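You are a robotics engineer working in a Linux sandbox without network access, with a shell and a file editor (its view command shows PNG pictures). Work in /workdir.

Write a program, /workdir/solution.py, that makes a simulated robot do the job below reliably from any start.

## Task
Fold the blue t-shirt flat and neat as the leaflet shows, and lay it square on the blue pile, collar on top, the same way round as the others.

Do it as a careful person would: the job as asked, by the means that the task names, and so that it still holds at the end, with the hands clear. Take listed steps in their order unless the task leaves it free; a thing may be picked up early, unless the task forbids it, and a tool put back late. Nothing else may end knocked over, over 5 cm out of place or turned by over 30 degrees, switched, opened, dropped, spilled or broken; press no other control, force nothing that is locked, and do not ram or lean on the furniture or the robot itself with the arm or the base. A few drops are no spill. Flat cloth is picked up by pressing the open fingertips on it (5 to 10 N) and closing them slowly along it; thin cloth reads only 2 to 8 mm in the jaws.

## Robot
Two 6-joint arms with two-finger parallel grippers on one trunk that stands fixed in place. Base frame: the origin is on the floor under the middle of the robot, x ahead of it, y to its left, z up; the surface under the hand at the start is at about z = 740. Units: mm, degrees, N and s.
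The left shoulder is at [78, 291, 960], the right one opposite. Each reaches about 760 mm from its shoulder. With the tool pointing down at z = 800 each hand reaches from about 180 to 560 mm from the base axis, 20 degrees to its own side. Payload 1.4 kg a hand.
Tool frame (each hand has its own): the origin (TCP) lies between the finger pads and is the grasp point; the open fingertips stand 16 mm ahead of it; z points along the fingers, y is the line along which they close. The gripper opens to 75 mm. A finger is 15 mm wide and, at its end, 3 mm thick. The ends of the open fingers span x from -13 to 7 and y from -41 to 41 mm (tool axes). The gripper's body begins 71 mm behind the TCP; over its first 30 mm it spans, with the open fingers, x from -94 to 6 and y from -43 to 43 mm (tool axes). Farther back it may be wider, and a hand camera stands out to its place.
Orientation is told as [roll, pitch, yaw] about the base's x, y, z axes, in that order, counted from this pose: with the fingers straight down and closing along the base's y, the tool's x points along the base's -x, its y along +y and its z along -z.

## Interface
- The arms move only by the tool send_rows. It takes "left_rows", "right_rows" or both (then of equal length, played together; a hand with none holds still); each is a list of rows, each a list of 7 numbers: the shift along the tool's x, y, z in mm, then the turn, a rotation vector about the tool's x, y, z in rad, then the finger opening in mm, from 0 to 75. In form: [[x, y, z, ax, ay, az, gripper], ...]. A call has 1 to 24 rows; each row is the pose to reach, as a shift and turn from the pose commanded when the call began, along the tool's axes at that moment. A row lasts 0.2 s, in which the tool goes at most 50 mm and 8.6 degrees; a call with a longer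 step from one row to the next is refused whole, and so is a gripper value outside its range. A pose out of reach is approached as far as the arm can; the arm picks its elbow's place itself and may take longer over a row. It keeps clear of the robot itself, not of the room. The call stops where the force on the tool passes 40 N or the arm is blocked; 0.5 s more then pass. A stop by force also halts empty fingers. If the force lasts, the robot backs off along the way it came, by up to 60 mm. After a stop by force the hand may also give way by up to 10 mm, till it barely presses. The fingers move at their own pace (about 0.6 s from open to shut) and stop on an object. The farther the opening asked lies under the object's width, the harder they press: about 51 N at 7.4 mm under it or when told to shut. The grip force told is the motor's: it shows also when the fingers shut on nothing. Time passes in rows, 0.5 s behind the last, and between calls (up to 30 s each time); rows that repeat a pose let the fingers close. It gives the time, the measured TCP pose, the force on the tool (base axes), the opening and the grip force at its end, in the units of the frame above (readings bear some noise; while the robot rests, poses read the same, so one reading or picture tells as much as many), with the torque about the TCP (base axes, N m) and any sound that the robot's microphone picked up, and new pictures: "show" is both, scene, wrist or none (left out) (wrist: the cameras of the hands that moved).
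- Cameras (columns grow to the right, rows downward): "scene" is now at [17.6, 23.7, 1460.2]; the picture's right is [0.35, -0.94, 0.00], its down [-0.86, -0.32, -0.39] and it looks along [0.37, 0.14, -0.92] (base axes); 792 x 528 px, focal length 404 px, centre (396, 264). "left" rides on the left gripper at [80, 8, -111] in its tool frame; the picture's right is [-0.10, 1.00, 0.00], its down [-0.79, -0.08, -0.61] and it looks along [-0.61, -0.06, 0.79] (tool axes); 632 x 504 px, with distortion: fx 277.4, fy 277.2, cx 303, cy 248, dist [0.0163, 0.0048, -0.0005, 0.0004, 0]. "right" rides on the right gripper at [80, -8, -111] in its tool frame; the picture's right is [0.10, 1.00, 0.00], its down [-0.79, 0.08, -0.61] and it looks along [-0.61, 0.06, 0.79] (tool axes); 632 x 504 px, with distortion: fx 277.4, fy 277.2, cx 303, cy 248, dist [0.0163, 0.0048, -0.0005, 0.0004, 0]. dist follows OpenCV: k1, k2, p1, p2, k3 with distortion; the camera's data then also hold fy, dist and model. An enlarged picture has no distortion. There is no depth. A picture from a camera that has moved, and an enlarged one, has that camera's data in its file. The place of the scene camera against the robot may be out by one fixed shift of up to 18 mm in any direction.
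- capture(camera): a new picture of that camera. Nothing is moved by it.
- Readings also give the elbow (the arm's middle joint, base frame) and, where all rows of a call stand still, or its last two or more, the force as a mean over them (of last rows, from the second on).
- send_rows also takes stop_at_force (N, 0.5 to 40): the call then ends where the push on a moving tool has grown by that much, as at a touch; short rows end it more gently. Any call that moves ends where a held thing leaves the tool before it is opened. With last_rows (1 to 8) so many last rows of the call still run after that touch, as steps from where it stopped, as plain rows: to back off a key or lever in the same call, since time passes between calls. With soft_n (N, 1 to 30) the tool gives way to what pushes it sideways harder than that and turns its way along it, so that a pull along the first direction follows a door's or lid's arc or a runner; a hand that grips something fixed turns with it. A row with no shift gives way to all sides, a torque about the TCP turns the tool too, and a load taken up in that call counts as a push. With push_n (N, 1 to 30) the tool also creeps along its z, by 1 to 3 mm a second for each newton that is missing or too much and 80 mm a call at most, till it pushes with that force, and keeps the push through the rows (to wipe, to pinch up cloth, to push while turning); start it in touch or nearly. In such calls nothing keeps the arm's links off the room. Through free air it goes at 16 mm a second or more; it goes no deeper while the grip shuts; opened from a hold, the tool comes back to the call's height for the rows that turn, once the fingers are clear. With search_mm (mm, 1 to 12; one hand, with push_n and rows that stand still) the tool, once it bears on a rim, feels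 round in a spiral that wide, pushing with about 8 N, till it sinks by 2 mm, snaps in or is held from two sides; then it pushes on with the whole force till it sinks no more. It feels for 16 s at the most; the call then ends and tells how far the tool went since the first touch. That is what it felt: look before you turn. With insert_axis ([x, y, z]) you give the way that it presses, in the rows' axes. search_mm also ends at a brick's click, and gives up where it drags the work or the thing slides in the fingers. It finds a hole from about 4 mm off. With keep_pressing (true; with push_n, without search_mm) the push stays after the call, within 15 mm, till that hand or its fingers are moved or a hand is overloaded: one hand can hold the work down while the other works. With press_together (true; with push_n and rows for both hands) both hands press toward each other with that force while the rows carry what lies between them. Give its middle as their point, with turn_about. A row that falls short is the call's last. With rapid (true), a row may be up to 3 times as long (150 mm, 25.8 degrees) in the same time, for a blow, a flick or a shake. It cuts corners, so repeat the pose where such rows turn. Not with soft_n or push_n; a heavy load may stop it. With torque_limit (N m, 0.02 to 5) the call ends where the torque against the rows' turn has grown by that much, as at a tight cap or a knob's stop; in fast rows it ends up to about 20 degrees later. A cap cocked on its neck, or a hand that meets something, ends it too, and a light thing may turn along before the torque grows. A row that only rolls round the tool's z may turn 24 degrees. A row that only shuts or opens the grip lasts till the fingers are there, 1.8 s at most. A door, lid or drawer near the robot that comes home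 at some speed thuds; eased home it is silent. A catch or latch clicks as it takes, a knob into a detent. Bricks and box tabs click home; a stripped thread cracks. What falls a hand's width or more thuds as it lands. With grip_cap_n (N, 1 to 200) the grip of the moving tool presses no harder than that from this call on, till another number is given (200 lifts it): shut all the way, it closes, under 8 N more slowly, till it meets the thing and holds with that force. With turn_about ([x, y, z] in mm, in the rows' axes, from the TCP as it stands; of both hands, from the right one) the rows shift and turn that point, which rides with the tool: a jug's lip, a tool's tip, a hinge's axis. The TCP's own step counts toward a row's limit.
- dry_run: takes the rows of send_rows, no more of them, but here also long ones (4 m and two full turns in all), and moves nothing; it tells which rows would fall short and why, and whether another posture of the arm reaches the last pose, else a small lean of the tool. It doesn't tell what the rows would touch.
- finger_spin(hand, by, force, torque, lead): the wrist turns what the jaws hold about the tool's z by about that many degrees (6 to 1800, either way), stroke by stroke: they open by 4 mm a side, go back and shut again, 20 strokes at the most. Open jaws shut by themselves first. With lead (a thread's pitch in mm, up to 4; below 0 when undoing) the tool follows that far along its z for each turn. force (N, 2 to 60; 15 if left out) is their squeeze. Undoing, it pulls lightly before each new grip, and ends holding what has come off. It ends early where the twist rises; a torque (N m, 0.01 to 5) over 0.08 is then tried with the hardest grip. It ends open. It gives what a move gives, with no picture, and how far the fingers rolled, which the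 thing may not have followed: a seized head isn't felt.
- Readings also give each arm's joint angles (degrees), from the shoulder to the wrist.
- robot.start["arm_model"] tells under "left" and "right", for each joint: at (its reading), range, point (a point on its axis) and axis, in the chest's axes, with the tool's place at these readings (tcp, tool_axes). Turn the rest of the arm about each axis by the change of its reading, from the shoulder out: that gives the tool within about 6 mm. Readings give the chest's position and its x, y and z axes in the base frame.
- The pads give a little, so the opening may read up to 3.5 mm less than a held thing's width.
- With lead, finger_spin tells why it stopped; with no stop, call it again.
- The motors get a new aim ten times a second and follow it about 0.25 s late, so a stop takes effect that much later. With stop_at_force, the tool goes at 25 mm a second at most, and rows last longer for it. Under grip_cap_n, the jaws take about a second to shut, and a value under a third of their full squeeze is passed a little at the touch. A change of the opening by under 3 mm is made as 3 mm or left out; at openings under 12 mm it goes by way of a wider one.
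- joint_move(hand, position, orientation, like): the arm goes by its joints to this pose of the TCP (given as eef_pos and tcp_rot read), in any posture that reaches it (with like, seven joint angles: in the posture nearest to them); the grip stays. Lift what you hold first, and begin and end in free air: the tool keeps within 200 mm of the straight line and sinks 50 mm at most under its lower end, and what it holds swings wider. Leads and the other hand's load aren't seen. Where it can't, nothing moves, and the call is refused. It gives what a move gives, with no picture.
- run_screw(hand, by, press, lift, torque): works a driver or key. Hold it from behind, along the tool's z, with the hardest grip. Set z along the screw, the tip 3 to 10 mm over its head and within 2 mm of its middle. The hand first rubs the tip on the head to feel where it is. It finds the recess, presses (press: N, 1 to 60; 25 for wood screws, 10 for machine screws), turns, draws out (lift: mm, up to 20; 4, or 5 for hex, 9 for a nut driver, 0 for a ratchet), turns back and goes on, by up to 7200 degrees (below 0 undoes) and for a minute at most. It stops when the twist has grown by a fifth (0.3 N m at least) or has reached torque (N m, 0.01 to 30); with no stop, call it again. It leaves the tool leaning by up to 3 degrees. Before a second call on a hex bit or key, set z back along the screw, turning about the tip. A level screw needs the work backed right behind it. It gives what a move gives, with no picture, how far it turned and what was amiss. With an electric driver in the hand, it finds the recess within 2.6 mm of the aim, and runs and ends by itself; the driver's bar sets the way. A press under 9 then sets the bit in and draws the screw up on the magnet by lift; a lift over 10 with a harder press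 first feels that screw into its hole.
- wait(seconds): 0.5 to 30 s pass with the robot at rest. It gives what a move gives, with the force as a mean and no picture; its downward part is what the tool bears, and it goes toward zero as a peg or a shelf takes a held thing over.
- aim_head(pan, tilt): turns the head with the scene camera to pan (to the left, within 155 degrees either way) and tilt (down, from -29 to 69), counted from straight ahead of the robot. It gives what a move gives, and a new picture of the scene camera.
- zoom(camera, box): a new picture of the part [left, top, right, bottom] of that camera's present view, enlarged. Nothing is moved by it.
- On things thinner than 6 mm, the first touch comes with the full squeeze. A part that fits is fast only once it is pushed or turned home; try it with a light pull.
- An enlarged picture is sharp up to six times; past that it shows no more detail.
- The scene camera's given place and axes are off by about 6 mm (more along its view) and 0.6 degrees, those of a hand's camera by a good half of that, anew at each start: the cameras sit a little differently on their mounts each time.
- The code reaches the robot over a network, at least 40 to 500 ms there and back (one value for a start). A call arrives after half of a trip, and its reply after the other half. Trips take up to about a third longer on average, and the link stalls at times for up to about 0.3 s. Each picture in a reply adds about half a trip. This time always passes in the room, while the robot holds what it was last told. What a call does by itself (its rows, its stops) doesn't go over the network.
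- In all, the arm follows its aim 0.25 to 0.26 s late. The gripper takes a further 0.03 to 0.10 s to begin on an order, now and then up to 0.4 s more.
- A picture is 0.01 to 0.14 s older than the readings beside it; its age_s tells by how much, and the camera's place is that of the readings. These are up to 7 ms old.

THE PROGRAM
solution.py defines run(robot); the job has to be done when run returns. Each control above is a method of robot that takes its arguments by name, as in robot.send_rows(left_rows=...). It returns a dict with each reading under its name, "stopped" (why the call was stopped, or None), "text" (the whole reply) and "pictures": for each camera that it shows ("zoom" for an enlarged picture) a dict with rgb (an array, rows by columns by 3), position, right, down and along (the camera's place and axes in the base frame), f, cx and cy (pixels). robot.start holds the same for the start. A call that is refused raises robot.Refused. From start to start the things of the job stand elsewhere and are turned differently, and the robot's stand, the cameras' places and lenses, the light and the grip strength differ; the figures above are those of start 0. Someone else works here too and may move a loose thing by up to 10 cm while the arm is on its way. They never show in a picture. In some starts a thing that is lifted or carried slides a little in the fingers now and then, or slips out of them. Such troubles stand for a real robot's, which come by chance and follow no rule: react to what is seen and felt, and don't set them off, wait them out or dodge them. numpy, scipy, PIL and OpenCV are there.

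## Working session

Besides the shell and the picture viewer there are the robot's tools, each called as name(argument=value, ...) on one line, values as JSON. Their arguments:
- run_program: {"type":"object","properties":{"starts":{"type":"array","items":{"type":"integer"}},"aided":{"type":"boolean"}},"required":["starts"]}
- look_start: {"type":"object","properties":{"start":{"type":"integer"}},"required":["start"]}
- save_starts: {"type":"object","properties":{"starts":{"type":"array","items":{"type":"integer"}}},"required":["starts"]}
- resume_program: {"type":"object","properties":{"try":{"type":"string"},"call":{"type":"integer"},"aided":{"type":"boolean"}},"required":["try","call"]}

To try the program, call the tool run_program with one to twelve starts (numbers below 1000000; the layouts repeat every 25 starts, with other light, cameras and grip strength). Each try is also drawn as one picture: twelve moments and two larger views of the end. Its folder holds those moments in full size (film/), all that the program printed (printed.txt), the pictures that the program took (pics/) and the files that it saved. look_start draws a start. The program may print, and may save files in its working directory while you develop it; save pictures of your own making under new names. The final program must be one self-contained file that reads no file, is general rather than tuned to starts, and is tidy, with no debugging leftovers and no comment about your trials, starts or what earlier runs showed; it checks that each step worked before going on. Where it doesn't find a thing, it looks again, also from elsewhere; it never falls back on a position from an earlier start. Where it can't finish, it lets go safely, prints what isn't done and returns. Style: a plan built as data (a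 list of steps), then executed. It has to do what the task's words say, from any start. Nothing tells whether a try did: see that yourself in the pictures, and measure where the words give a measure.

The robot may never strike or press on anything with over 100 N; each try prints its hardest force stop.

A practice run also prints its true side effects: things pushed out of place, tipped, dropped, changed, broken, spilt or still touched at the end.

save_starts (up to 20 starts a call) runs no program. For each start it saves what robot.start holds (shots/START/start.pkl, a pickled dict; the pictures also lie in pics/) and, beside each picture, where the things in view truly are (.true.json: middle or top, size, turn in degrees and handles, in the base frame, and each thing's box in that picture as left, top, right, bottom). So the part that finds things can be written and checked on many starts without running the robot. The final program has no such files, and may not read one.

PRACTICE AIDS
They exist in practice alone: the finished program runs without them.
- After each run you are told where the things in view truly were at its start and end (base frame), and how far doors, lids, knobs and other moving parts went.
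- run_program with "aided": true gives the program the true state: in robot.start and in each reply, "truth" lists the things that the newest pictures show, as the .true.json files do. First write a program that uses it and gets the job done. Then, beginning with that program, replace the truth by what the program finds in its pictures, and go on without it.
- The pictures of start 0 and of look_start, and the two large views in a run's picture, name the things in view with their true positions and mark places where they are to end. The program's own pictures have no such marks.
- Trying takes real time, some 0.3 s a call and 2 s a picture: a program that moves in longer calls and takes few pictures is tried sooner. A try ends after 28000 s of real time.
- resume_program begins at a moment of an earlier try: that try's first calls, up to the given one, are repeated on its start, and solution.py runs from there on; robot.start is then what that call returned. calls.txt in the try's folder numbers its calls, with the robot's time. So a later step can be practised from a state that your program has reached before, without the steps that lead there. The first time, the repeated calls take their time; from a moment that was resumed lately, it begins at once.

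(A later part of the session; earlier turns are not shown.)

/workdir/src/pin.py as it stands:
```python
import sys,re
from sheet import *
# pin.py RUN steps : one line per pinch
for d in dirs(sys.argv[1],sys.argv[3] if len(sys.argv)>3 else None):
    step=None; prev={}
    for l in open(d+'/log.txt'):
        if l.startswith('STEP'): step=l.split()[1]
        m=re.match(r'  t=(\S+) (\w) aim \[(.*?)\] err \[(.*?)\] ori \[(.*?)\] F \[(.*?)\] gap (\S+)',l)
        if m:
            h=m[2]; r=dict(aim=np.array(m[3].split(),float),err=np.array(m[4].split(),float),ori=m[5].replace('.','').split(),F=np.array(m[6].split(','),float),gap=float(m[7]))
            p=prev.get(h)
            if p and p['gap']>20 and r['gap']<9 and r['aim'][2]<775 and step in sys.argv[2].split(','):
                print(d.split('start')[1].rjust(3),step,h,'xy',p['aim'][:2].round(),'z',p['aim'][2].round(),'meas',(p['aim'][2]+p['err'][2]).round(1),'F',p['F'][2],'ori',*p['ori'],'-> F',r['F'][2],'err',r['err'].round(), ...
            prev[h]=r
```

run_program(starts=[0,2,4,7,8,10,12,15,19,24,1,22], aided=true)

```text
start 0: the program ran to its end; ended at 56 s after 28 calls; force stops 0; side effects: none; picture: runs/034_start0/film.png
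truly, at the start (base frame, mm): blue t-shirt middle [484.0, 55.0, 742.0], its own corners (two of the hem, then the upper outer ends) [[269.0, -133.0, 742.0], [238.0, 199.0, 741.0], [575.0, 317.0, 743.0], [622.0, -186.0, 743.0]], the middle of its top edge [686.0, 74.0, 742.0], 100% lying open; folded blue t-shirt middle [532.0, 446.0, 771.0], turned -89.0 degrees; folded blue t-shirt middle [542.0, 450.0, 750.0], turned -92.0 degrees
truly, at the end (base frame, mm): blue t-shirt middle [474.0, 39.0, 748.0], its own corners (two of the hem, then the upper outer ends) [[252.0, 10.0, 755.0], [247.0, 32.0, 765.0], [599.0, -3.0, 760.0], [576.0, 105.0, 760.0]], the middle of its top edge [671.0, 69.0, 742.0], 45% lying open; red pillar candle middle [337.0, 670.0, 771.0], turned 90.0 degrees; candle socket middle [337.0, 755.0, 748.0], turned 90.0 degrees; top frame middle [452.0, 710.0, 746.0], turned -90.0 degrees
The shirt is folded and lies on the pile.

start 2: the program ran to its end; ended at 63 s after 33 calls; force stops 0; side effects: none; picture: runs/034_start2/film.png
truly, at the start (base frame, mm): blue t-shirt middle [406.0, 14.0, 742.0], its own corners (two of the hem, then the upper outer ends) [[175.0, -153.0, 742.0], [174.0, 180.0, 742.0], [519.0, 267.0, 743.0], [522.0, -238.0, 743.0]], the middle of its top edge [609.0, 15.0, 742.0], 100% lying open; folded blue t-shirt middle [356.0, 450.0, 771.0], turned -111.0 degrees; folded blue t-shirt middle [366.0, 453.0, 750.0], turned -114.0 degrees
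truly, at the end (base frame, mm): blue t-shirt middle [394.0, 7.0, 751.0], its own corners (two of the hem, then the upper outer ends) [[169.0, 0.0, 764.0], [202.0, 81.0, 760.0], [510.0, -51.0, 769.0], [477.0, 30.0, 747.0]], the middle of its top edge [592.0, -16.0, 742.0], 40% lying open; red pillar candle middle [237.0, 620.0, 771.0], turned 90.0 degrees; folded blue t-shirt middle [356.0, 450.0, 771.0], turned -111.0 degrees; candle socket middle [237.0, 705.0, 748.0], turned 90.0 degrees; folded blue t-shirt middle [366.0, 453.0, 750.0], turned -114.0 degrees; top frame middle [352.0, 660.0, 746.0], turned -90.0 degrees; lantern roof middle [497.0, 660.0, 772.0], turned -90.0 degrees; lantern base middle [357.0, 830.0, 752.0], turned -90.0 degrees
The shirt is folded and lies on the pile.

start 4: the program ran to its end; ended at 14 s after 12 calls; force stops 0; side effects: none; picture: runs/034_start4/film.png
truly, at the start (base frame, mm): blue t-shirt middle [447.0, -140.0, 742.0], its own corners (two of the hem, then the upper outer ends) [[214.0, -304.0, 742.0], [218.0, 29.0, 742.0], [565.0, 111.0, 743.0], [559.0, -394.0, 743.0]], the middle of its top edge [650.0, -143.0, 742.0], 100% lying open; folded blue t-shirt middle [464.0, 295.0, 771.0], turned -117.0 degrees; folded blue t-shirt middle [473.0, 299.0, 750.0], turned -120.0 degrees
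truly, at the end (base frame, mm): blue t-shirt middle [447.0, -140.0, 742.0], its own corners (two of the hem, then the upper outer ends) [[214.0, -304.0, 742.0], [218.0, 29.0, 742.0], [565.0, 111.0, 743.0], [559.0, -394.0, 743.0]], the middle of its top edge [650.0, -143.0, 742.0], 100% lying open; folded blue t-shirt middle [464.0, 295.0, 771.0], turned -117.0 degrees; folded blue t-shirt middle [473.0, 299.0, 750.0], turned -120.0 degrees
Stopped, as the fingertips were not seen clearly. Not done: set the camera by the fingertips; fold the first side and sleeve in; check the first side; fold the second side and sleeve in; check both sides; make room at the hem; fold the hem to the collar; check the packet's size; turn the packet round; check the packet again; slide the pile within reach of both hands; turn the packet over onto the pile; check how it lies; slide the pile back to its place

start 7: the program ran to its end; ended at 73 s after 34 calls; force stops 0; side effects: none; picture: runs/034_start7/film.png
truly, at the start (base frame, mm): blue t-shirt middle [401.0, 57.0, 742.0], its own corners (two of the hem, then the upper outer ends) [[166.0, -105.0, 742.0], [173.0, 228.0, 742.0], [521.0, 307.0, 743.0], [510.0, -198.0, 743.0]], the middle of its top edge [604.0, 53.0, 742.0], 100% lying open; folded blue t-shirt middle [353.0, 452.0, 771.0], turned -89.0 degrees; folded blue t-shirt middle [363.0, 455.0, 750.0], turned -92.0 degrees
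truly, at the end (base frame, mm): blue t-shirt middle [389.0, 37.0, 749.0], its own corners (two of the hem, then the upper outer ends) [[169.0, -8.0, 764.0], [176.0, 74.0, 757.0], [519.0, -18.0, 756.0], [503.0, 89.0, 758.0]], the middle of its top edge [587.0, 30.0, 742.0], 44% lying open; red pillar candle middle [237.0, 670.0, 771.0], turned 90.0 degrees; folded blue t-shirt middle [353.0, 452.0, 771.0], turned -89.0 degrees; folded blue t-shirt middle [363.0, 455.0, 750.0], turned -92.0 degrees; candle socket middle [237.0, 755.0, 748.0], turned 90.0 degrees; top frame middle [352.0, 710.0, 746.0], turned -90.0 degrees
The shirt is folded and lies on the pile.

start 8: the program ran to its end; ended at 70 s after 49 calls; force stops 0; side effects: class tee is still touched; picture: runs/034_start8/film.png
truly, at the start (base frame, mm): blue t-shirt middle [528.0, 50.0, 742.0], its own corners (two of the hem, then the upper outer ends) [[297.0, -117.0, 742.0], [297.0, 216.0, 742.0], [643.0, 302.0, 743.0], [643.0, -202.0, 743.0]], the middle of its top edge [731.0, 50.0, 742.0], 100% lying open
truly, at the end (base frame, mm): blue t-shirt middle [520.0, 50.0, 744.0], its own corners (two of the hem, then the upper outer ends) [[295.0, 6.0, 757.0], [293.0, 183.0, 743.0], [631.0, 251.0, 747.0], [625.0, 74.0, 766.0]], the middle of its top edge [721.0, 14.0, 742.0], 74% lying open; folded blue t-shirt middle [528.0, 471.0, 771.0], turned -62.0 degrees; folded blue t-shirt middle [535.0, 475.0, 750.0], turned -65.0 degrees; leaflet middle [822.0, 421.0, 873.0], turned -92.0 degrees
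Stopped, as the side could not be pinched. Not done: fold the second side and sleeve in; check both sides; make room at the hem; fold the hem to the collar; check the packet's size; turn the packet round; check the packet again; slide the pile within reach of both hands; turn the packet over onto the pile; check how it lies; slide the pile back to its place

start 10: the program ran to its end; ended at 60 s after 31 calls; force stops 0; side effects: none; picture: runs/034_start10/film.png
truly, at the start (base frame, mm): blue t-shirt middle [431.0, -143.0, 742.0], its own corners (two of the hem, then the upper outer ends) [[210.0, -323.0, 742.0], [190.0, 9.0, 741.0], [530.0, 116.0, 743.0], [562.0, -387.0, 743.0]], the middle of its top edge [633.0, -130.0, 742.0], 100% lying open; folded blue t-shirt middle [385.0, 347.0, 771.0], turned -103.0 degrees; folded blue t-shirt middle [395.0, 346.0, 750.0], turned -106.0 degrees
truly, at the end (base frame, mm): blue t-shirt middle [422.0, -12.0, 750.0], its own corners (two of the hem, then the upper outer ends) [[206.0, -61.0, 761.0], [195.0, -29.0, 766.0], [530.0, -53.0, 757.0], [524.0, 80.0, 756.0]], the middle of its top edge [619.0, 16.0, 742.0], 41% lying open; red pillar candle middle [287.0, 520.0, 771.0], turned 90.0 degrees; candle socket middle [287.0, 605.0, 748.0], turned 90.0 degrees; top frame middle [402.0, 560.0, 746.0], turned -90.0 degrees; folded blue t-shirt middle [385.0, 347.0, 771.0], turned -103.0 degrees; folded blue t-shirt middle [395.0, 346.0, 750.0], turned -106.0 degrees; lantern base middle [407.0, 730.0, 752.0], turned -90.0 degrees
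The shirt is folded and lies on the pile.

start 12: the program ran to its end; ended at 61 s after 28 calls; force stops 0; side effects: none; picture: runs/034_start12/film.png
truly, at the start (base frame, mm): blue t-shirt middle [528.0, 100.0, 742.0], its own corners (two of the hem, then the upper outer ends) [[297.0, -66.0, 742.0], [296.0, 267.0, 742.0], [643.0, 353.0, 743.0], [643.0, -152.0, 743.0]], the middle of its top edge [731.0, 100.0, 742.0], 100% lying open; folded blue t-shirt middle [468.0, 488.0, 771.0], turned -60.0 degrees; folded blue t-shirt middle [474.0, 493.0, 750.0], turned -63.0 degrees
truly, at the end (base frame, mm): blue t-shirt middle [517.0, 11.0, 748.0], its own corners (two of the hem, then the upper outer ends) [[293.0, -10.0, 767.0], [291.0, 2.0, 766.0], [634.0, -22.0, 760.0], [639.0, 69.0, 755.0]], the middle of its top edge [715.0, 24.0, 742.0], 46% lying open; red pillar candle middle [337.0, 720.0, 771.0], turned 90.0 degrees; folded blue t-shirt middle [468.0, 488.0, 771.0], turned -60.0 degrees; folded blue t-shirt middle [474.0, 493.0, 750.0], turned -63.0 degrees; candle socket middle [337.0, 805.0, 748.0], turned 90.0 degrees
The shirt is folded and lies on the pile.

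start 15: the program ran to its end; ended at 22 s after 14 calls; force stops 0; side effects: class tee is still touched; picture: runs/034_start15/film.png
truly, at the start (base frame, mm): blue t-shirt middle [456.0, -60.0, 742.0], its own corners (two of the hem, then the upper outer ends) [[221.0, -221.0, 742.0], [229.0, 112.0, 742.0], [575.0, 188.0, 742.0], [565.0, -315.0, 743.0]], the middle of its top edge [659.0, -65.0, 742.0], 100% lying open; folded blue t-shirt middle [470.0, 322.0, 771.0], turned -74.0 degrees; folded blue t-shirt middle [480.0, 334.0, 750.0], turned -76.0 degrees
truly, at the end (base frame, mm): blue t-shirt middle [462.0, -38.0, 745.0], its own corners (two of the hem, then the upper outer ends) [[234.0, -207.0, 742.0], [234.0, 124.0, 743.0], [573.0, 191.0, 795.0], [579.0, -289.0, 742.0]], the middle of its top edge [663.0, -35.0, 742.0], 100% lying open; folded blue t-shirt middle [470.0, 322.0, 771.0], turned -74.0 degrees; folded blue t-shirt middle [480.0, 334.0, 750.0], turned -76.0 degrees; leaflet middle [756.0, 306.0, 873.0], turned -90.0 degrees; lantern roof middle [547.0, 610.0, 772.0], turned -90.0 degrees
Stopped, as the cloth slipped out of the fingers. Not done: fold the first side and sleeve in; check the first side; fold the second side and sleeve in; check both sides; make room at the hem; fold the hem to the collar; check the packet's size; turn the packet round; check the packet again; slide the pile within reach of both hands; turn the packet over onto the pile; check how it lies; slide the pile back to its place

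start 19: the program ran to its end; ended at 72 s after 32 calls; force stops 0; side effects: none; picture: runs/034_start19/film.png
truly, at the start (base frame, mm): blue t-shirt middle [410.0, -55.0, 742.0], its own corners (two of the hem, then the upper outer ends) [[176.0, -218.0, 742.0], [181.0, 115.0, 742.0], [529.0, 195.0, 743.0], [521.0, -309.0, 743.0]], the middle of its top edge [613.0, -58.0, 742.0], 100% lying open; folded blue t-shirt middle [327.0, 365.0, 771.0], turned -113.0 degrees; folded blue t-shirt middle [336.0, 370.0, 750.0], turned -116.0 degrees
truly, at the end (base frame, mm): blue t-shirt middle [403.0, -34.0, 750.0], its own corners (two of the hem, then the upper outer ends) [[185.0, -78.0, 754.0], [188.0, -1.0, 761.0], [509.0, -81.0, 759.0], [517.0, 23.0, 770.0]], the middle of its top edge [599.0, -21.0, 742.0], 41% lying open; red pillar candle middle [237.0, 570.0, 771.0], turned 90.0 degrees; candle socket middle [237.0, 655.0, 748.0], turned 90.0 degrees; folded blue t-shirt middle [327.0, 365.0, 771.0], turned -113.0 degrees; top frame middle [352.0, 610.0, 746.0], turned -90.0 degrees; folded blue t-shirt middle [336.0, 370.0, 750.0], turned -116.0 degrees; lantern base middle [357.0, 780.0, 752.0], turned -90.0 degrees; lantern roof middle [497.0, 610.0, 772.0], turned -90.0 degrees
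The shirt is folded and lies on the pile.

start 24: the program ran to its end; ended at 63 s after 32 calls; force stops 0; side effects: none; picture: runs/034_start24/film.png
truly, at the start (base frame, mm): blue t-shirt middle [453.0, 112.0, 742.0], its own corners (two of the hem, then the upper outer ends) [[216.0, -47.0, 742.0], [228.0, 286.0, 742.0], [577.0, 360.0, 743.0], [559.0, -144.0, 743.0]], the middle of its top edge [656.0, 105.0, 742.0], 100% lying open; folded blue t-shirt middle [407.0, 493.0, 771.0], turned -71.0 degrees; folded blue t-shirt middle [416.0, 503.0, 750.0], turned -74.0 degrees
truly, at the end (base frame, mm): blue t-shirt middle [437.0, 18.0, 749.0], its own corners (two of the hem, then the upper outer ends) [[217.0, 6.0, 765.0], [215.0, 69.0, 761.0], [563.0, -33.0, 755.0], [556.0, 62.0, 757.0]], the middle of its top edge [634.0, 15.0, 742.0], 42% lying open; red pillar candle middle [287.0, 720.0, 771.0], turned 90.0 degrees; folded blue t-shirt middle [407.0, 493.0, 771.0], turned -71.0 degrees; folded blue t-shirt middle [416.0, 503.0, 750.0], turned -74.0 degrees; candle socket middle [287.0, 805.0, 748.0], turned 90.0 degrees; top frame middle [402.0, 760.0, 746.0], turned -90.0 degrees
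The shirt is folded and lies on the pile.

start 1: the program ran to its end; ended at 55 s after 26 calls; force stops 0; side effects: class tee is still touched; picture: runs/034_start1/film.png
truly, at the start (base frame, mm): blue t-shirt middle [428.0, 0.0, 742.0], its own corners (two of the hem, then the upper outer ends) [[197.0, -166.0, 742.0], [196.0, 167.0, 742.0], [543.0, 253.0, 743.0], [543.0, -252.0, 743.0]], the middle of its top edge [631.0, 0.0, 742.0], 100% lying open; folded blue t-shirt middle [331.0, 367.0, 771.0], turned -70.0 degrees; folded blue t-shirt middle [340.0, 376.0, 750.0], turned -72.0 degrees
truly, at the end (base frame, mm): blue t-shirt middle [422.0, -4.0, 749.0], its own corners (two of the hem, then the upper outer ends) [[203.0, -73.0, 750.0], [200.0, 7.0, 763.0], [531.0, -42.0, 750.0], [533.0, 48.0, 749.0]], the middle of its top edge [623.0, 4.0, 742.0], 44% lying open; leaflet middle [730.0, 313.0, 873.0], turned -89.0 degrees; folded blue t-shirt middle [331.0, 367.0, 771.0], turned -70.0 degrees; folded blue t-shirt middle [340.0, 376.0, 750.0], turned -72.0 degrees
Stopped, as the cloth slipped out of the fingers. Not done: fold the second side and sleeve in; check both sides; make room at the hem; fold the hem to the collar; check the packet's size; turn the packet round; check the packet again; slide the pile within reach of both hands; turn the packet over onto the pile; check how it lies; slide the pile back to its place

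start 22: the program ran to its end; ended at 69 s after 32 calls; force stops 0; side effects: none; picture: runs/034_start22/film.png
truly, at the start (base frame, mm): blue t-shirt middle [478.0, 50.0, 742.0], its own corners (two of the hem, then the upper outer ends) [[247.0, -117.0, 742.0], [247.0, 216.0, 742.0], [593.0, 302.0, 743.0], [593.0, -202.0, 743.0]], the middle of its top edge [681.0, 50.0, 742.0], 100% lying open; folded blue t-shirt middle [467.0, 448.0, 771.0], turned -66.0 degrees; folded blue t-shirt middle [474.0, 454.0, 750.0], turned -68.0 degrees
truly, at the end (base frame, mm): blue t-shirt middle [475.0, 27.0, 747.0], its own corners (two of the hem, then the upper outer ends) [[244.0, -40.0, 748.0], [250.0, 51.0, 756.0], [596.0, -31.0, 754.0], [587.0, 64.0, 755.0]], the middle of its top edge [677.0, 29.0, 742.0], 53% lying open; red pillar candle middle [287.0, 670.0, 771.0], turned 90.0 degrees; candle socket middle [287.0, 755.0, 748.0], turned 90.0 degrees; folded blue t-shirt middle [467.0, 448.0, 771.0], turned -66.0 degrees; top frame middle [402.0, 710.0, 746.0], turned -90.0 degrees; folded blue t-shirt middle [474.0, 454.0, 750.0], turned -68.0 degrees
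The shirt is folded and lies on the pile.
```

```bash
cd /workdir/src && python3 sheet.py 034 3,5 130 780 -330 330 0.55 6 746 && for s in 4 8 15 1; do echo == $s; grep -v '^  t=\|TRUTH pile' /workdir/runs/034_start$s/log.txt | cut -c1-220 | tail -22; done
```

```text
== 4
STEP 0 find the shirt and the pile call 0 t 0.0
zoom call 3 find the shirt and the pile
  TRUTH c [447.0, -140.0, 742.0] own [[214.0, -304.0, 742.0], [218.0, 29.0, 742.0], [565.0, 111.0, 743.0], [559.0, -394.0, 743.0]] top 748.0 neck [650.0, -143.0, 742.0] corners [[218.0, 29.0, 742.0], [214.0, -304.0, 742.
pile Spot((426.1,333.3),-26.2) 0.86
shirt Spot((223.3,-119.4),-0.7) 0.79
STEP 1 set the camera by the fingertips call 3 t 3.5
zoom call 5 set the camera by the fingertips
  TRUTH c [447.0, -140.0, 742.0] own [[214.0, -304.0, 742.0], [218.0, 29.0, 742.0], [565.0, 111.0, 743.0], [559.0, -394.0, 743.0]] top 748.0 neck [650.0, -143.0, 742.0] corners [[218.0, 29.0, 742.0], [214.0, -304.0, 742.
zoom call 6 set the camera by the fingertips
  TRUTH c [447.0, -140.0, 742.0] own [[214.0, -304.0, 742.0], [218.0, 29.0, 742.0], [565.0, 111.0, 743.0], [559.0, -394.0, 743.0]] top 748.0 neck [650.0, -143.0, 742.0] corners [[218.0, 29.0, 742.0], [214.0, -304.0, 742.
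scale 1.01 tips [array([ 6.1, 36.8,  0. ]), array([ 6.8, 18.3,  0. ])]
zoom call 8 set the camera by the fingertips
  TRUTH c [447.0, -140.0, 742.0] own [[214.0, -304.0, 742.0], [218.0, 29.0, 742.0], [565.0, 111.0, 743.0], [559.0, -394.0, 743.0]] top 748.0 neck [650.0, -143.0, 742.0] corners [[218.0, 29.0, 742.0], [214.0, -304.0, 742.
zoom call 9 set the camera by the fingertips
  TRUTH c [447.0, -140.0, 742.0] own [[214.0, -304.0, 742.0], [218.0, 29.0, 742.0], [565.0, 111.0, 743.0], [559.0, -394.0, 743.0]] top 748.0 neck [650.0, -143.0, 742.0] corners [[218.0, 29.0, 742.0], [214.0, -304.0, 742.
scale 1.01 tips [array([ 6.2, 37.8,  0. ]), array([ 7.3, 18.9,  0. ])]
zoom call 11 set the camera by the fingertips
  TRUTH c [447.0, -140.0, 742.0] own [[214.0, -304.0, 742.0], [218.0, 29.0, 742.0], [565.0, 111.0, 743.0], [559.0, -394.0, 743.0]] top 748.0 neck [650.0, -143.0, 742.0] corners [[218.0, 29.0, 742.0], [214.0, -304.0, 742.
zoom call 12 set the camera by the fingertips
  TRUTH c [447.0, -140.0, 742.0] own [[214.0, -304.0, 742.0], [218.0, 29.0, 742.0], [565.0, 111.0, 743.0], [559.0, -394.0, 743.0]] top 748.0 neck [650.0, -143.0, 742.0] corners [[218.0, 29.0, 742.0], [214.0, -304.0, 742.
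scale 1.01 tips [array([ 6.8, 37.7,  0. ]), array([ 7. , 17.7,  0. ])]
FAILED set the camera by the fingertips the fingertips were not seen clearly
== 8
> stopped in row 1 (right hand): the held thing left the tool; the commanded pose is now the measured one
course right [0. 0. 0.] room 8
course left [-15.   0.   0.] room 17
course right [0. 0. 0.] room 8
course right [ 30. -15. -15.] room 13
course left [-15.   0.   0.] room 2
course right [ 30. -15.   0.] room 3
course right [0. 0. 0.] room 30
course left [0. 0. 0.] room 10
course right [0. 0. 0.] room 10
STEP 3 check the first side call 26 t 37.8
zoom call 29 check the first side
  TRUTH c [520.0, 39.0, 744.0] own [[297.0, -16.0, 757.0], [285.0, 162.0, 742.0], [629.0, 258.0, 742.0], [626.0, 66.0, 766.0]] top 766.0 neck [722.0, 8.0, 742.0] corners [[285.0, 162.0, 742.0], [295.0, -88.0, 742.0], [72
half Spot((290.6,-7.5),2.6) 0.83 [81.5 81.5 79.5 79.5 79.5 79.5 78.5 79.5 80.5 80.5]
STEP 4 fold the second side and sleeve in call 29 t 43.8
grip left [613.1 235.2 740. ] off 0.0 yaw 2.57 tilt 20.0 room 30
grip right [319.7 125.9 740. ] off -15.0 yaw -12.43 tilt 5.0 room 2
grip left [613.1 235.2 740. ] off 0.0 yaw 2.57 tilt 20.0 room 22
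MISSED ['right']
MISSED ['right']
MISSED ['right']
FAILED fold the second side and sleeve in the side could not be pinched
== 15
STEP 0 find the shirt and the pile call 0 t 0.0
zoom call 3 find the shirt and the pile
  TRUTH c [456.0, -60.0, 742.0] own [[221.0, -221.0, 742.0], [229.0, 112.0, 742.0], [575.0, 188.0, 742.0], [565.0, -315.0, 743.0]] top 750.0 neck [659.0, -65.0, 742.0] corners [[229.0, 112.0, 742.0], [221.0, -221.0, 742.
pile Spot((434.6,305.1),15.7) 0.83
shirt Spot((235.0,-56.2),-2.2) 0.87
STEP 1 set the camera by the fingertips call 3 t 2.9
zoom call 5 set the camera by the fingertips
  TRUTH c [456.0, -60.0, 742.0] own [[221.0, -221.0, 742.0], [229.0, 112.0, 742.0], [575.0, 188.0, 742.0], [565.0, -315.0, 743.0]] top 750.0 neck [659.0, -65.0, 742.0] corners [[229.0, 112.0, 742.0], [221.0, -221.0, 742.
zoom call 6 set the camera by the fingertips
  TRUTH c [456.0, -60.0, 742.0] own [[221.0, -221.0, 742.0], [229.0, 112.0, 742.0], [575.0, 188.0, 742.0], [565.0, -315.0, 743.0]] top 750.0 neck [659.0, -65.0, 742.0] corners [[229.0, 112.0, 742.0], [221.0, -221.0, 742.
scale 0.99 tips [array([16.1,  0.1,  0. ]), array([15.4, -8. ,  0. ])]
pile Spot((421.1,310.0),17.3) 0.84
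shirt Spot((220.8,-51.8),-2.2) 0.86
STEP 2 fold the first side and sleeve in call 6 t 9.6 layout 15 {} error [15.7 -4.  -3.6]
grip left [562.2 163.3 740. ] off 0.0 yaw -2.18 tilt 15.0 room 26
grip right [260.8  78.8 740. ] off 0.0 yaw -2.18 tilt -10.0 room 4
grip left [562.2 163.3 740. ] off 0.0 yaw -2.18 tilt 10.0 room 2
course left [0. 0. 0.] room 18
course right [0. 0. 0.] room 0
course left [0. 0. 0.] room 0
FAILED fold the first side and sleeve in the cloth slipped out of the fingers
== 1
STEP 2 fold the first side and sleeve in call 6 t 10.8 layout 1 {} error [  3.7 -11.5   7.1]
grip left [528.5 228.9 740. ] off 0.0 yaw 0.29 tilt 0.0 room 17
grip right [231.  131.4 740. ] off -5.0 yaw -4.71 tilt -15.0 room 0
grip left [528.5 228.9 740. ] off 0.0 yaw 0.29 tilt 0.0 room 6
course left [-30. -15.   0.] room 29
course right [  0. -15.   0.] room 2
course left [-30. -15.   0.] room 2
course left [0. 0. 0.] room 34
course right [0. 0. 0.] room 9
course left [0. 0. 0.] room 9
STEP 3 check the first side call 16 t 32.0
zoom call 18 check the first side
  TRUTH c [423.0, -33.0, 745.0] own [[193.0, -157.0, 742.0], [201.0, 12.0, 765.0], [531.0, -83.0, 757.0], [539.0, -243.0, 742.0]] top 774.0 neck [625.0, 10.0, 742.0] corners [[194.0, 77.0, 749.0], [193.0, -157.0, 742.0],
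half Spot((192.9,13.1),-0.6) 0.64 [65.5 67.5 68.5 69.5 68.5 67.5 67.5 66.5 66.5 63.5]
STEP 4 fold the second side and sleeve in call 18 t 37.0
grip right [ 523.6 -218.3  740. ] off 0.0 yaw -0.58 tilt 0.0 room 24
grip left [ 228.  -119.3  740. ] off 0.0 yaw -0.58 tilt -10.0 room 1
grip right [ 523.6 -218.3  740. ] off 0.0 yaw -0.58 tilt 0.0 room 12
course right [ 30. -15.   0.] room 30
course left [  0. -15.   0.] room 4
course right [ 30. -15.   0.] room 8
FAILED fold the second side and sleeve in the cloth slipped out of the fingers
```

View /workdir/pics/m.png

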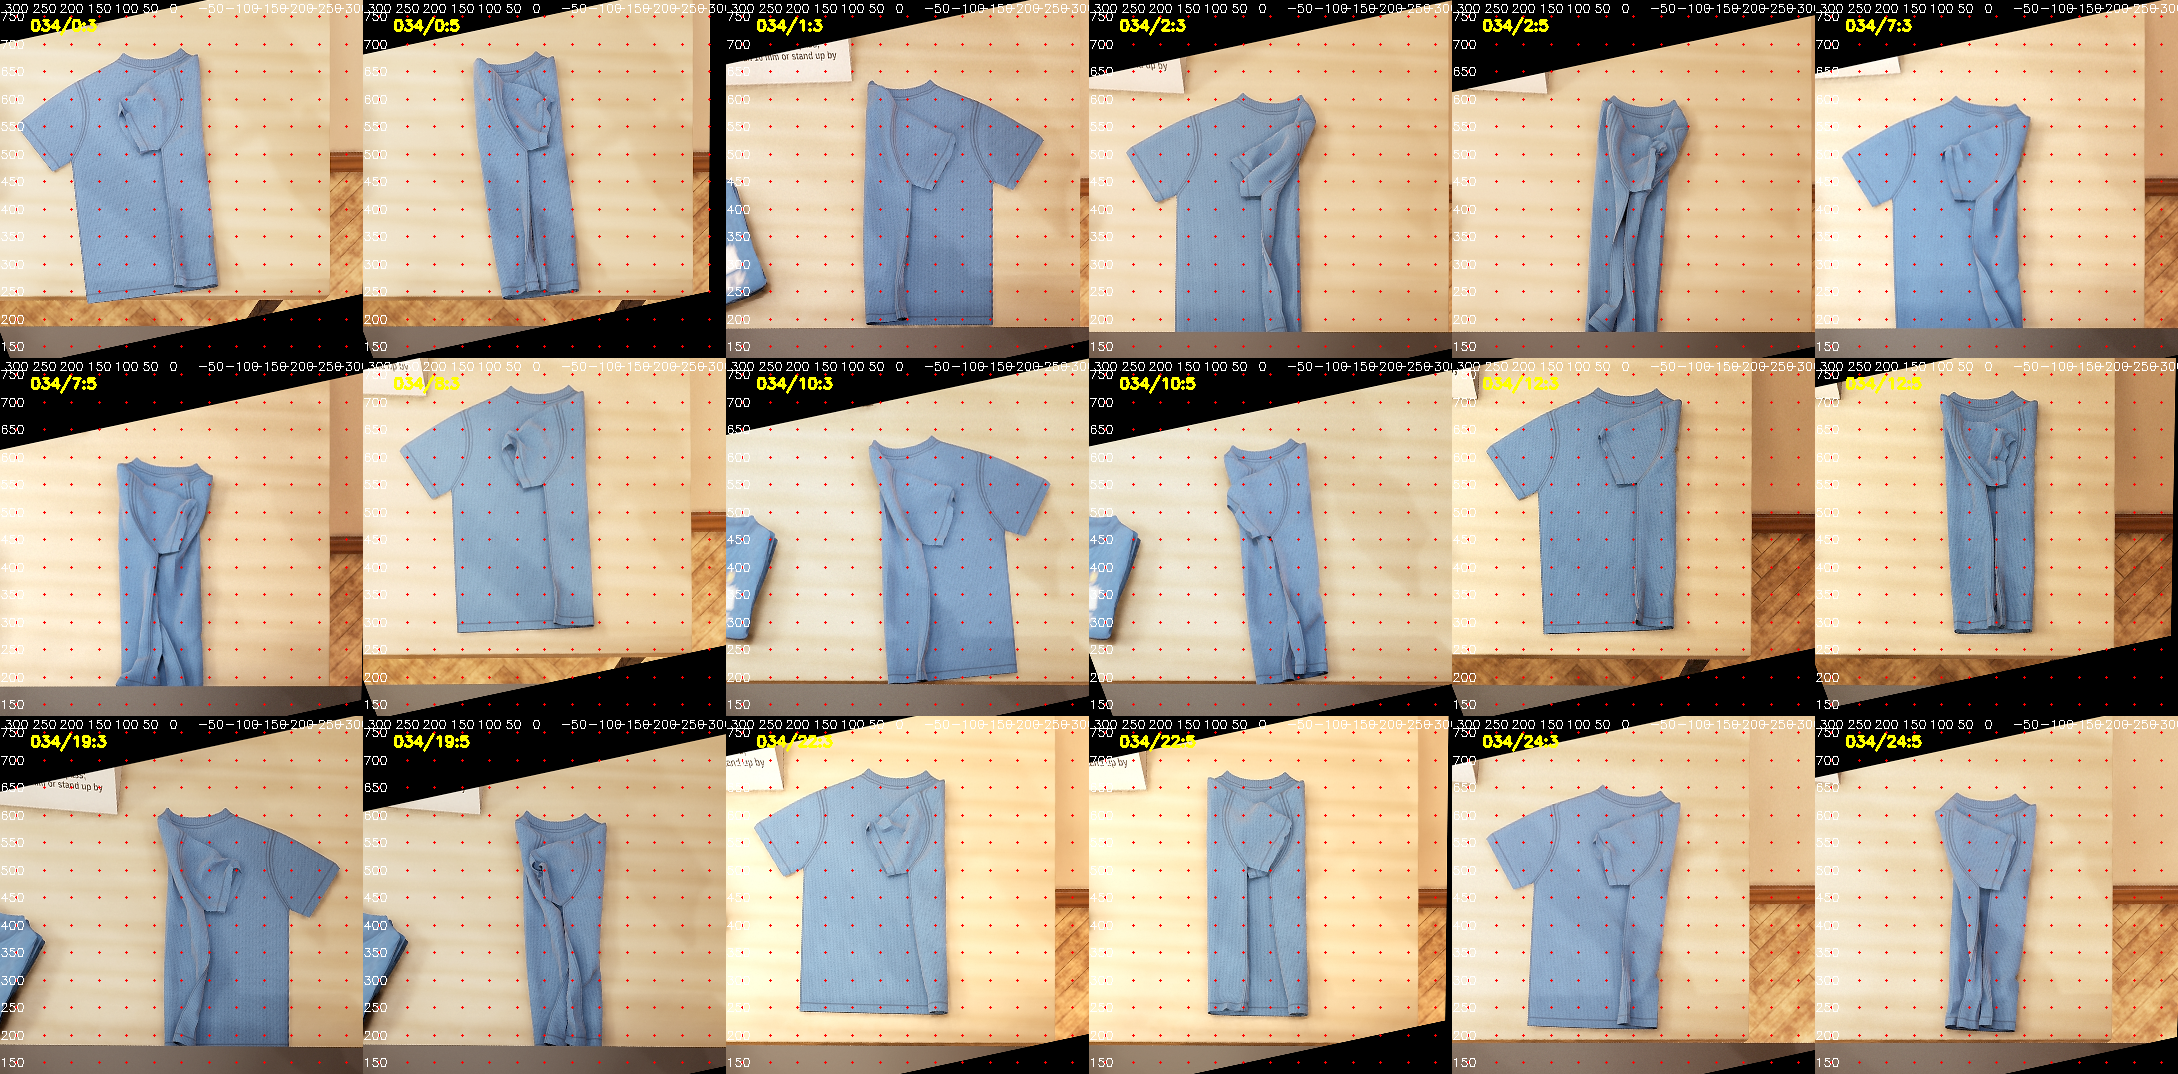

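```bash
cd /workdir/runs && for d in 034_*; do echo == $d; grep -h '^half\|^strip\|^scale\|MISSED\|^> ' $d/log.txt | cut -c1-200; done; cd ../src; python3 pin.py 034 2,4
```

```text
== 034_start0
scale 0.98 tips [array([15.7, -2.1,  0. ]), array([14.6, -6.4,  0. ])]
half Spot((250.2,7.5),6.5) 0.85 [74.5 74.5 77.5 76.5 77.5 76.5 77.5 80.5 82.5 85.5]
strip Spot((242.5,9.2),6.7) length 426.0 [144. 147. 150. 152. 151. 152. 152. 152. 151. 153. 153. 153. 152. 151. 149.]
== 034_start1
scale 1.01 tips [array([  3. , -16.2,   0. ]), array([ 4.3, -6.8,  0. ])]
half Spot((192.9,13.1),-0.6) 0.64 [65.5 67.5 68.5 69.5 68.5 67.5 67.5 66.5 66.5 63.5]
== 034_start10
scale 1.02 tips [array([11.7,  2. ,  0. ]), array([11.6,  2.8,  0. ])]
half Spot((195.7,-33.0),4.9) 0.72 [68.5 68.5 65.5 64.5 61.5 59.5 55.5 55.5 57.5 66.5]
strip Spot((182.0,-42.6),7.0) length 420.0 [133. 136. 137. 137. 132. 136. 137. 137. 136. 135. 137. 150. 149. 142. 148.]
== 034_start12
scale 1.01 tips [array([9.1, 1.8, 0. ]), array([ 6.1, -1.6,  0. ])]
half Spot((287.6,-1.6),2.4) 0.82 [ 72.5  76.5  79.5  81.5  82.5  84.5  86.5  86.5  94.5 101.5]
strip Spot((280.8,7.0),1.0) length 424.0 [145. 148. 151. 153. 154. 154. 156. 156. 157. 159. 160. 161. 165. 167. 172.]
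== 034_start15
scale 0.99 tips [array([16.1,  0.1,  0. ]), array([15.4, -8. ,  0. ])]
== 034_start19
scale 0.99 tips [array([-7.7, -2.4,  0. ]), array([-8.3, -3.9,  0. ])]
half Spot((168.2,-28.4),-0.2) 0.61 [60.5 61.5 61.5 60.5 58.5 57.5 55.5 54.5 59.5 71.5]
strip Spot((154.7,-39.1),1.2) length 407.0 [125. 128. 130. 131. 131. 130. 134. 136. 139. 142. 144. 145. 149. 155. 161.]
== 034_start2
scale 0.97 tips [array([25.1, 24. ,  0. ]), array([22.6, 14.4,  0. ])]
half Spot((165.7,8.0),-0.5) 0.59 [61.5 59.5 58.5 57.5 56.5 55.5 54.5 53.5 73.5 80.5]
strip Spot((154.5,31.3),-5.9) length 409.0 [127. 128. 129. 129. 130. 130. 131. 131. 130. 131. 130. 136. 144. 154. 158.]
== 034_start22
scale 1.0 tips [array([12.7,  9.6,  0. ]), array([ 9.2, 14.3,  0. ])]
half Spot((242.1,30.5),-1.2) 0.84 [99.5 98.5 96.5 94.5 93.5 91.5 88.5 88.5 87.5 86.5]
strip Spot((236.5,24.3),0.5) length 427.0 [178. 178. 177. 177. 177. 177. 176. 176. 177. 176. 176. 176. 175. 173. 172.]
== 034_start24
scale 1.02 tips [array([16. ,  3.7,  0. ]), array([15.6, -4.9,  0. ])]
half Spot((213.3,27.1),-2.3) 0.79 [68.5 68.5 67.5 71.5 74.5 76.5 80.5 86.5 90.5 94.5]
strip Spot((209.7,24.7),-1.8) length 416.0 [124. 124. 120. 127. 130. 132. 134. 134. 135. 136. 147. 157. 167. 176. 168.]
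== 034_start4
scale 1.01 tips [array([ 6.1, 36.8,  0. ]), array([ 6.8, 18.3,  0. ])]
scale 1.01 tips [array([ 6.2, 37.8,  0. ]), array([ 7.3, 18.9,  0. ])]
scale 1.01 tips [array([ 6.8, 37.7,  0. ]), array([ 7. , 17.7,  0. ])]
== 034_start7
scale 1.01 tips [array([1. , 9.9, 0. ]), array([-1.2,  6.3,  0. ])]
half Spot((164.8,18.7),1.4) 0.54 [65.5 63.5 61.5 59.5 59.5 61.5 62.5 69.5 80.5 75.5]
strip Spot((148.8,39.6),-0.5) length 399.0 [147. 147. 145. 146. 147. 145. 145. 146. 146. 148. 145. 154. 156. 165. 171.]
== 034_start8
scale 1.0 tips [array([18.1,  0.3,  0. ]), array([9.6, 8.2, 0. ])]
MISSED ['right']
> stopped in row 1 (right hand): the held thing left the tool; the commanded pose is now the measured one
half Spot((290.6,-7.5),2.6) 0.83 [81.5 81.5 79.5 79.5 79.5 79.5 78.5 79.5 80.5 80.5]
MISSED ['right']
MISSED ['right']
MISSED ['right']
  0 2 r xy [ 608. -179.] z 741.0 meas 744.3 F 5.7 ori 5 20 0 -> F 2.0 err [ 3. -2.  4.] gap 2.9
  0 2 l xy [ 302. -115.] z 743.0 meas 747.4 F 6.9 ori 5 -0 -0 -> F 8.1 err [-1. -9.  4.] gap 4.4
  0 4 l xy [553. 287.] z 740.0 meas 742.5 F 5.9 ori 6 5 0 -> F 1.3 err [-1.  2.  3.] gap 2.5
  0 4 r xy [274. 160.] z 741.0 meas 747.3 F 6.5 ori -14 -6 0 -> F 7.6 err [ 2. 12.  6.] gap 5.1
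  1 2 l xy [528. 244.] z 735.0 meas 741.1 F 6.5 ori 0 -0 -0 -> F 7.6 err [-1.  3.  6.] gap 2.5
  1 2 r xy [232. 149.] z 745.0 meas 751.8 F 5.9 ori -5 -16 0 -> F 7.5 err [-2.  8.  7.] gap 4.0
  1 4 r xy [ 523. -233.] z 739.0 meas 741.9 F 6.4 ori -1 0 0 -> F 3.8 err [-2. -4.  3.] gap 1.9
  1 4 l xy [ 228. -137.] z 740.0 meas 745.4 F 5.3 ori -1 -10 -0 -> F 5.0 err [-1. -7.  4.] gap 0.9
  2 2 r xy [ 514. -223.] z 734.0 meas 740.7 F 6.6 ori 1 -0 0 -> F 6.4 err [-4. -4.  6.] gap 1.5
  2 2 l xy [ 228. -135.] z 740.0 meas 745.7 F 7.7 ori 1 -11 -1 -> F 6.8 err [-3. -7.  6.] gap 4.4
  2 4 l xy [501. 248.] z 736.0 meas 739.6 F 8.2 ori -1 -0 -0 -> F 4.6 err [-2.  3.  4.] gap 2.2
  2 4 r xy [230. 157.] z 748.0 meas 749.9 F 8.3 ori 175 25 -0 -> F 4.1 err [1. 6. 2.] gap 4.4
  7 2 r xy [ 502. -189.] z 737.0 meas 741.5 F 7.0 ori -1 -0 0 -> F 5.0 err [-2. -4.  5.] gap 2.2
  7 2 l xy [231. -91.] z 745.0 meas 749.0 F 6.3 ori -171 25 0 -> F 7.3 err [  1. -10.   4.] gap 3.6
  7 4 l xy [492. 270.] z 738.0 meas 741.0 F 3.7 ori 1 -0 -0 -> F 4.4 err [-1.  2.  3.] gap 2.2
  7 4 r xy [231. 170.] z 748.0 meas 750.9 F 5.7 ori 171 25 -0 -> F 2.8 err [1. 7. 3.] gap 1.8
  8 2 r xy [ 630. -192.] z 736.0 meas 739.9 F 5.2 ori 1 26 0 -> F 1.8 err [ 4. -1.  3.] gap 0.0
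  8 2 l xy [ 332. -101.] z 735.0 meas 742.0 F 8.7 ori 0 -0 0 -> F 11.9 err [-1. -6.  8.] gap 4.4
  8 2 r xy [ 630. -186.] z 732.0 meas 736.8 F 9.0 ori 0 25 -0 -> F 4.8 err [ 9. -3.  5.] gap 2.2
  8 4 l xy [612. 250.] z 738.0 meas 743.3 F 6.3 ori 3 20 -0 -> F 3.3 err [3. 6. 5.] gap 1.6
  8 4 r xy [324. 144.] z 748.0 meas 749.3 F 5.5 ori -13 4 -0 -> F 0.0 err [ 3.  2. -4.] gap 0.0
  8 4 r xy [322. 138.] z 741.0 meas 742.9 F 8.5 ori -12 5 0 -> F 4.0 err [5. 9. 0.] gap 0.6
  8 4 r xy [321. 132.] z 738.0 meas 742.6 F 10.2 ori -13 5 1 -> F 8.8 err [ 4. 10.  2.] gap 0.0
 10 2 l xy [517. 107.] z 740.0 meas 742.5 F 4.5 ori 3 5 -0 -> F 3.2 err [-1.  2.  3.] gap 2.8
 10 2 r xy [227.  -3.] z 742.0 meas 746.3 F 8.2 ori 4 -10 0 -> F 7.4 err [-3.  6.  4.] gap 3.1
 10 4 r xy [ 548. -247.] z 736.0 meas 741.6 F 6.7 ori 5 5 0 -> F 8.3 err [-1. -4.  5.] gap 2.1
 10 4 l xy [ 249. -178.] z 741.0 meas 748.6 F 6.6 ori 25 -16 -0 -> F 6.6 err [  0. -10.   7.] gap 3.8
 12 2 r xy [ 627. -141.] z 741.0 meas 748.0 F 5.3 ori -0 31 0 -> F 4.4 err [ 6. -2.  7.] gap 2.0
 12 2 l xy [329. -47.] z 741.0 meas 744.5 F 5.3 ori -0 -0 0 -> F 5.9 err [-1. -8.  4.] gap 4.4
 12 4 l xy [610. 255.] z 741.0 meas 744.4 F 6.7 ori 2 20 0 -> F 1.9 err [1. 2. 3.] gap 2.0
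 12 4 r xy [321. 149.] z 741.0 meas 745.7 F 5.4 ori -12 10 -0 -> F 6.5 err [3. 8. 5.] gap 4.4
 15 2 l xy [563. 178.] z 741.0 meas 743.7 F 5.6 ori -2 10 -0 -> F 4.7 err [-1.  1.  3.] gap 1.9
 15 2 r xy [261.  97.] z 739.0 meas 745.4 F 6.0 ori -2 -11 0 -> F 5.7 err [-4.  6.  5.] gap 0.8
 19 2 l xy [514. 187.] z 736.0 meas 741.1 F 9.3 ori -2 -0 0 -> F 6.6 err [-1.  5.  6.] gap 2.7
 19 2 r xy [228. 101.] z 742.0 meas 747.1 F 4.3 ori -1 -10 0 -> F 5.8 err [-4.  5.  4.] gap 2.7
 19 4 r xy [ 500. -272.] z 736.0 meas 740.0 F 4.7 ori -0 -5 0 -> F 5.5 err [-3. -3.  4.] gap 2.3
 19 4 l xy [ 233. -178.] z 743.0 meas 747.8 F 6.4 ori 15 -10 -0 -> F 6.4 err [ 1. -8.  5.] gap 3.1
 22 2 r xy [ 573. -195.] z 738.0 meas 742.4 F 5.8 ori -0 15 0 -> F 6.0 err [ 1. -3.  6.] gap 2.2
 22 2 l xy [ 275. -101.] z 739.0 meas 744.6 F 7.7 ori -0 -5 -0 -> F 7.5 err [-1. -7.  5.] gap 1.1
 22 4 l xy [580. 266.] z 738.0 meas 741.4 F 6.5 ori -1 20 0 -> F 7.4 err [3. 4. 4.] gap 2.2
 22 4 r xy [279. 180.] z 741.0 meas 745.4 F 5.5 ori -176 5 -0 -> F 4.0 err [2. 8. 4.] gap 4.3
 24 2 r xy [ 545. -129.] z 736.0 meas 741.3 F 7.0 ori -2 10 0 -> F 7.8 err [-1. -4.  6.] gap 3.1
 24 2 l xy [250. -27.] z 742.0 meas 744.5 F 5.8 ori -2 -10 -0 -> F 3.2 err [-3. -4.  3.] gap 4.3
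 24 4 l xy [556. 257.] z 740.0 meas 742.7 F 4.2 ori -2 10 -0 -> F 2.8 err [0. 2. 3.] gap 2.0
 24 4 r xy [260. 174.] z 738.0 meas 744.4 F 6.6 ori -22 -11 0 -> F 6.4 err [ 0. 11.  6.] gap 4.7
```

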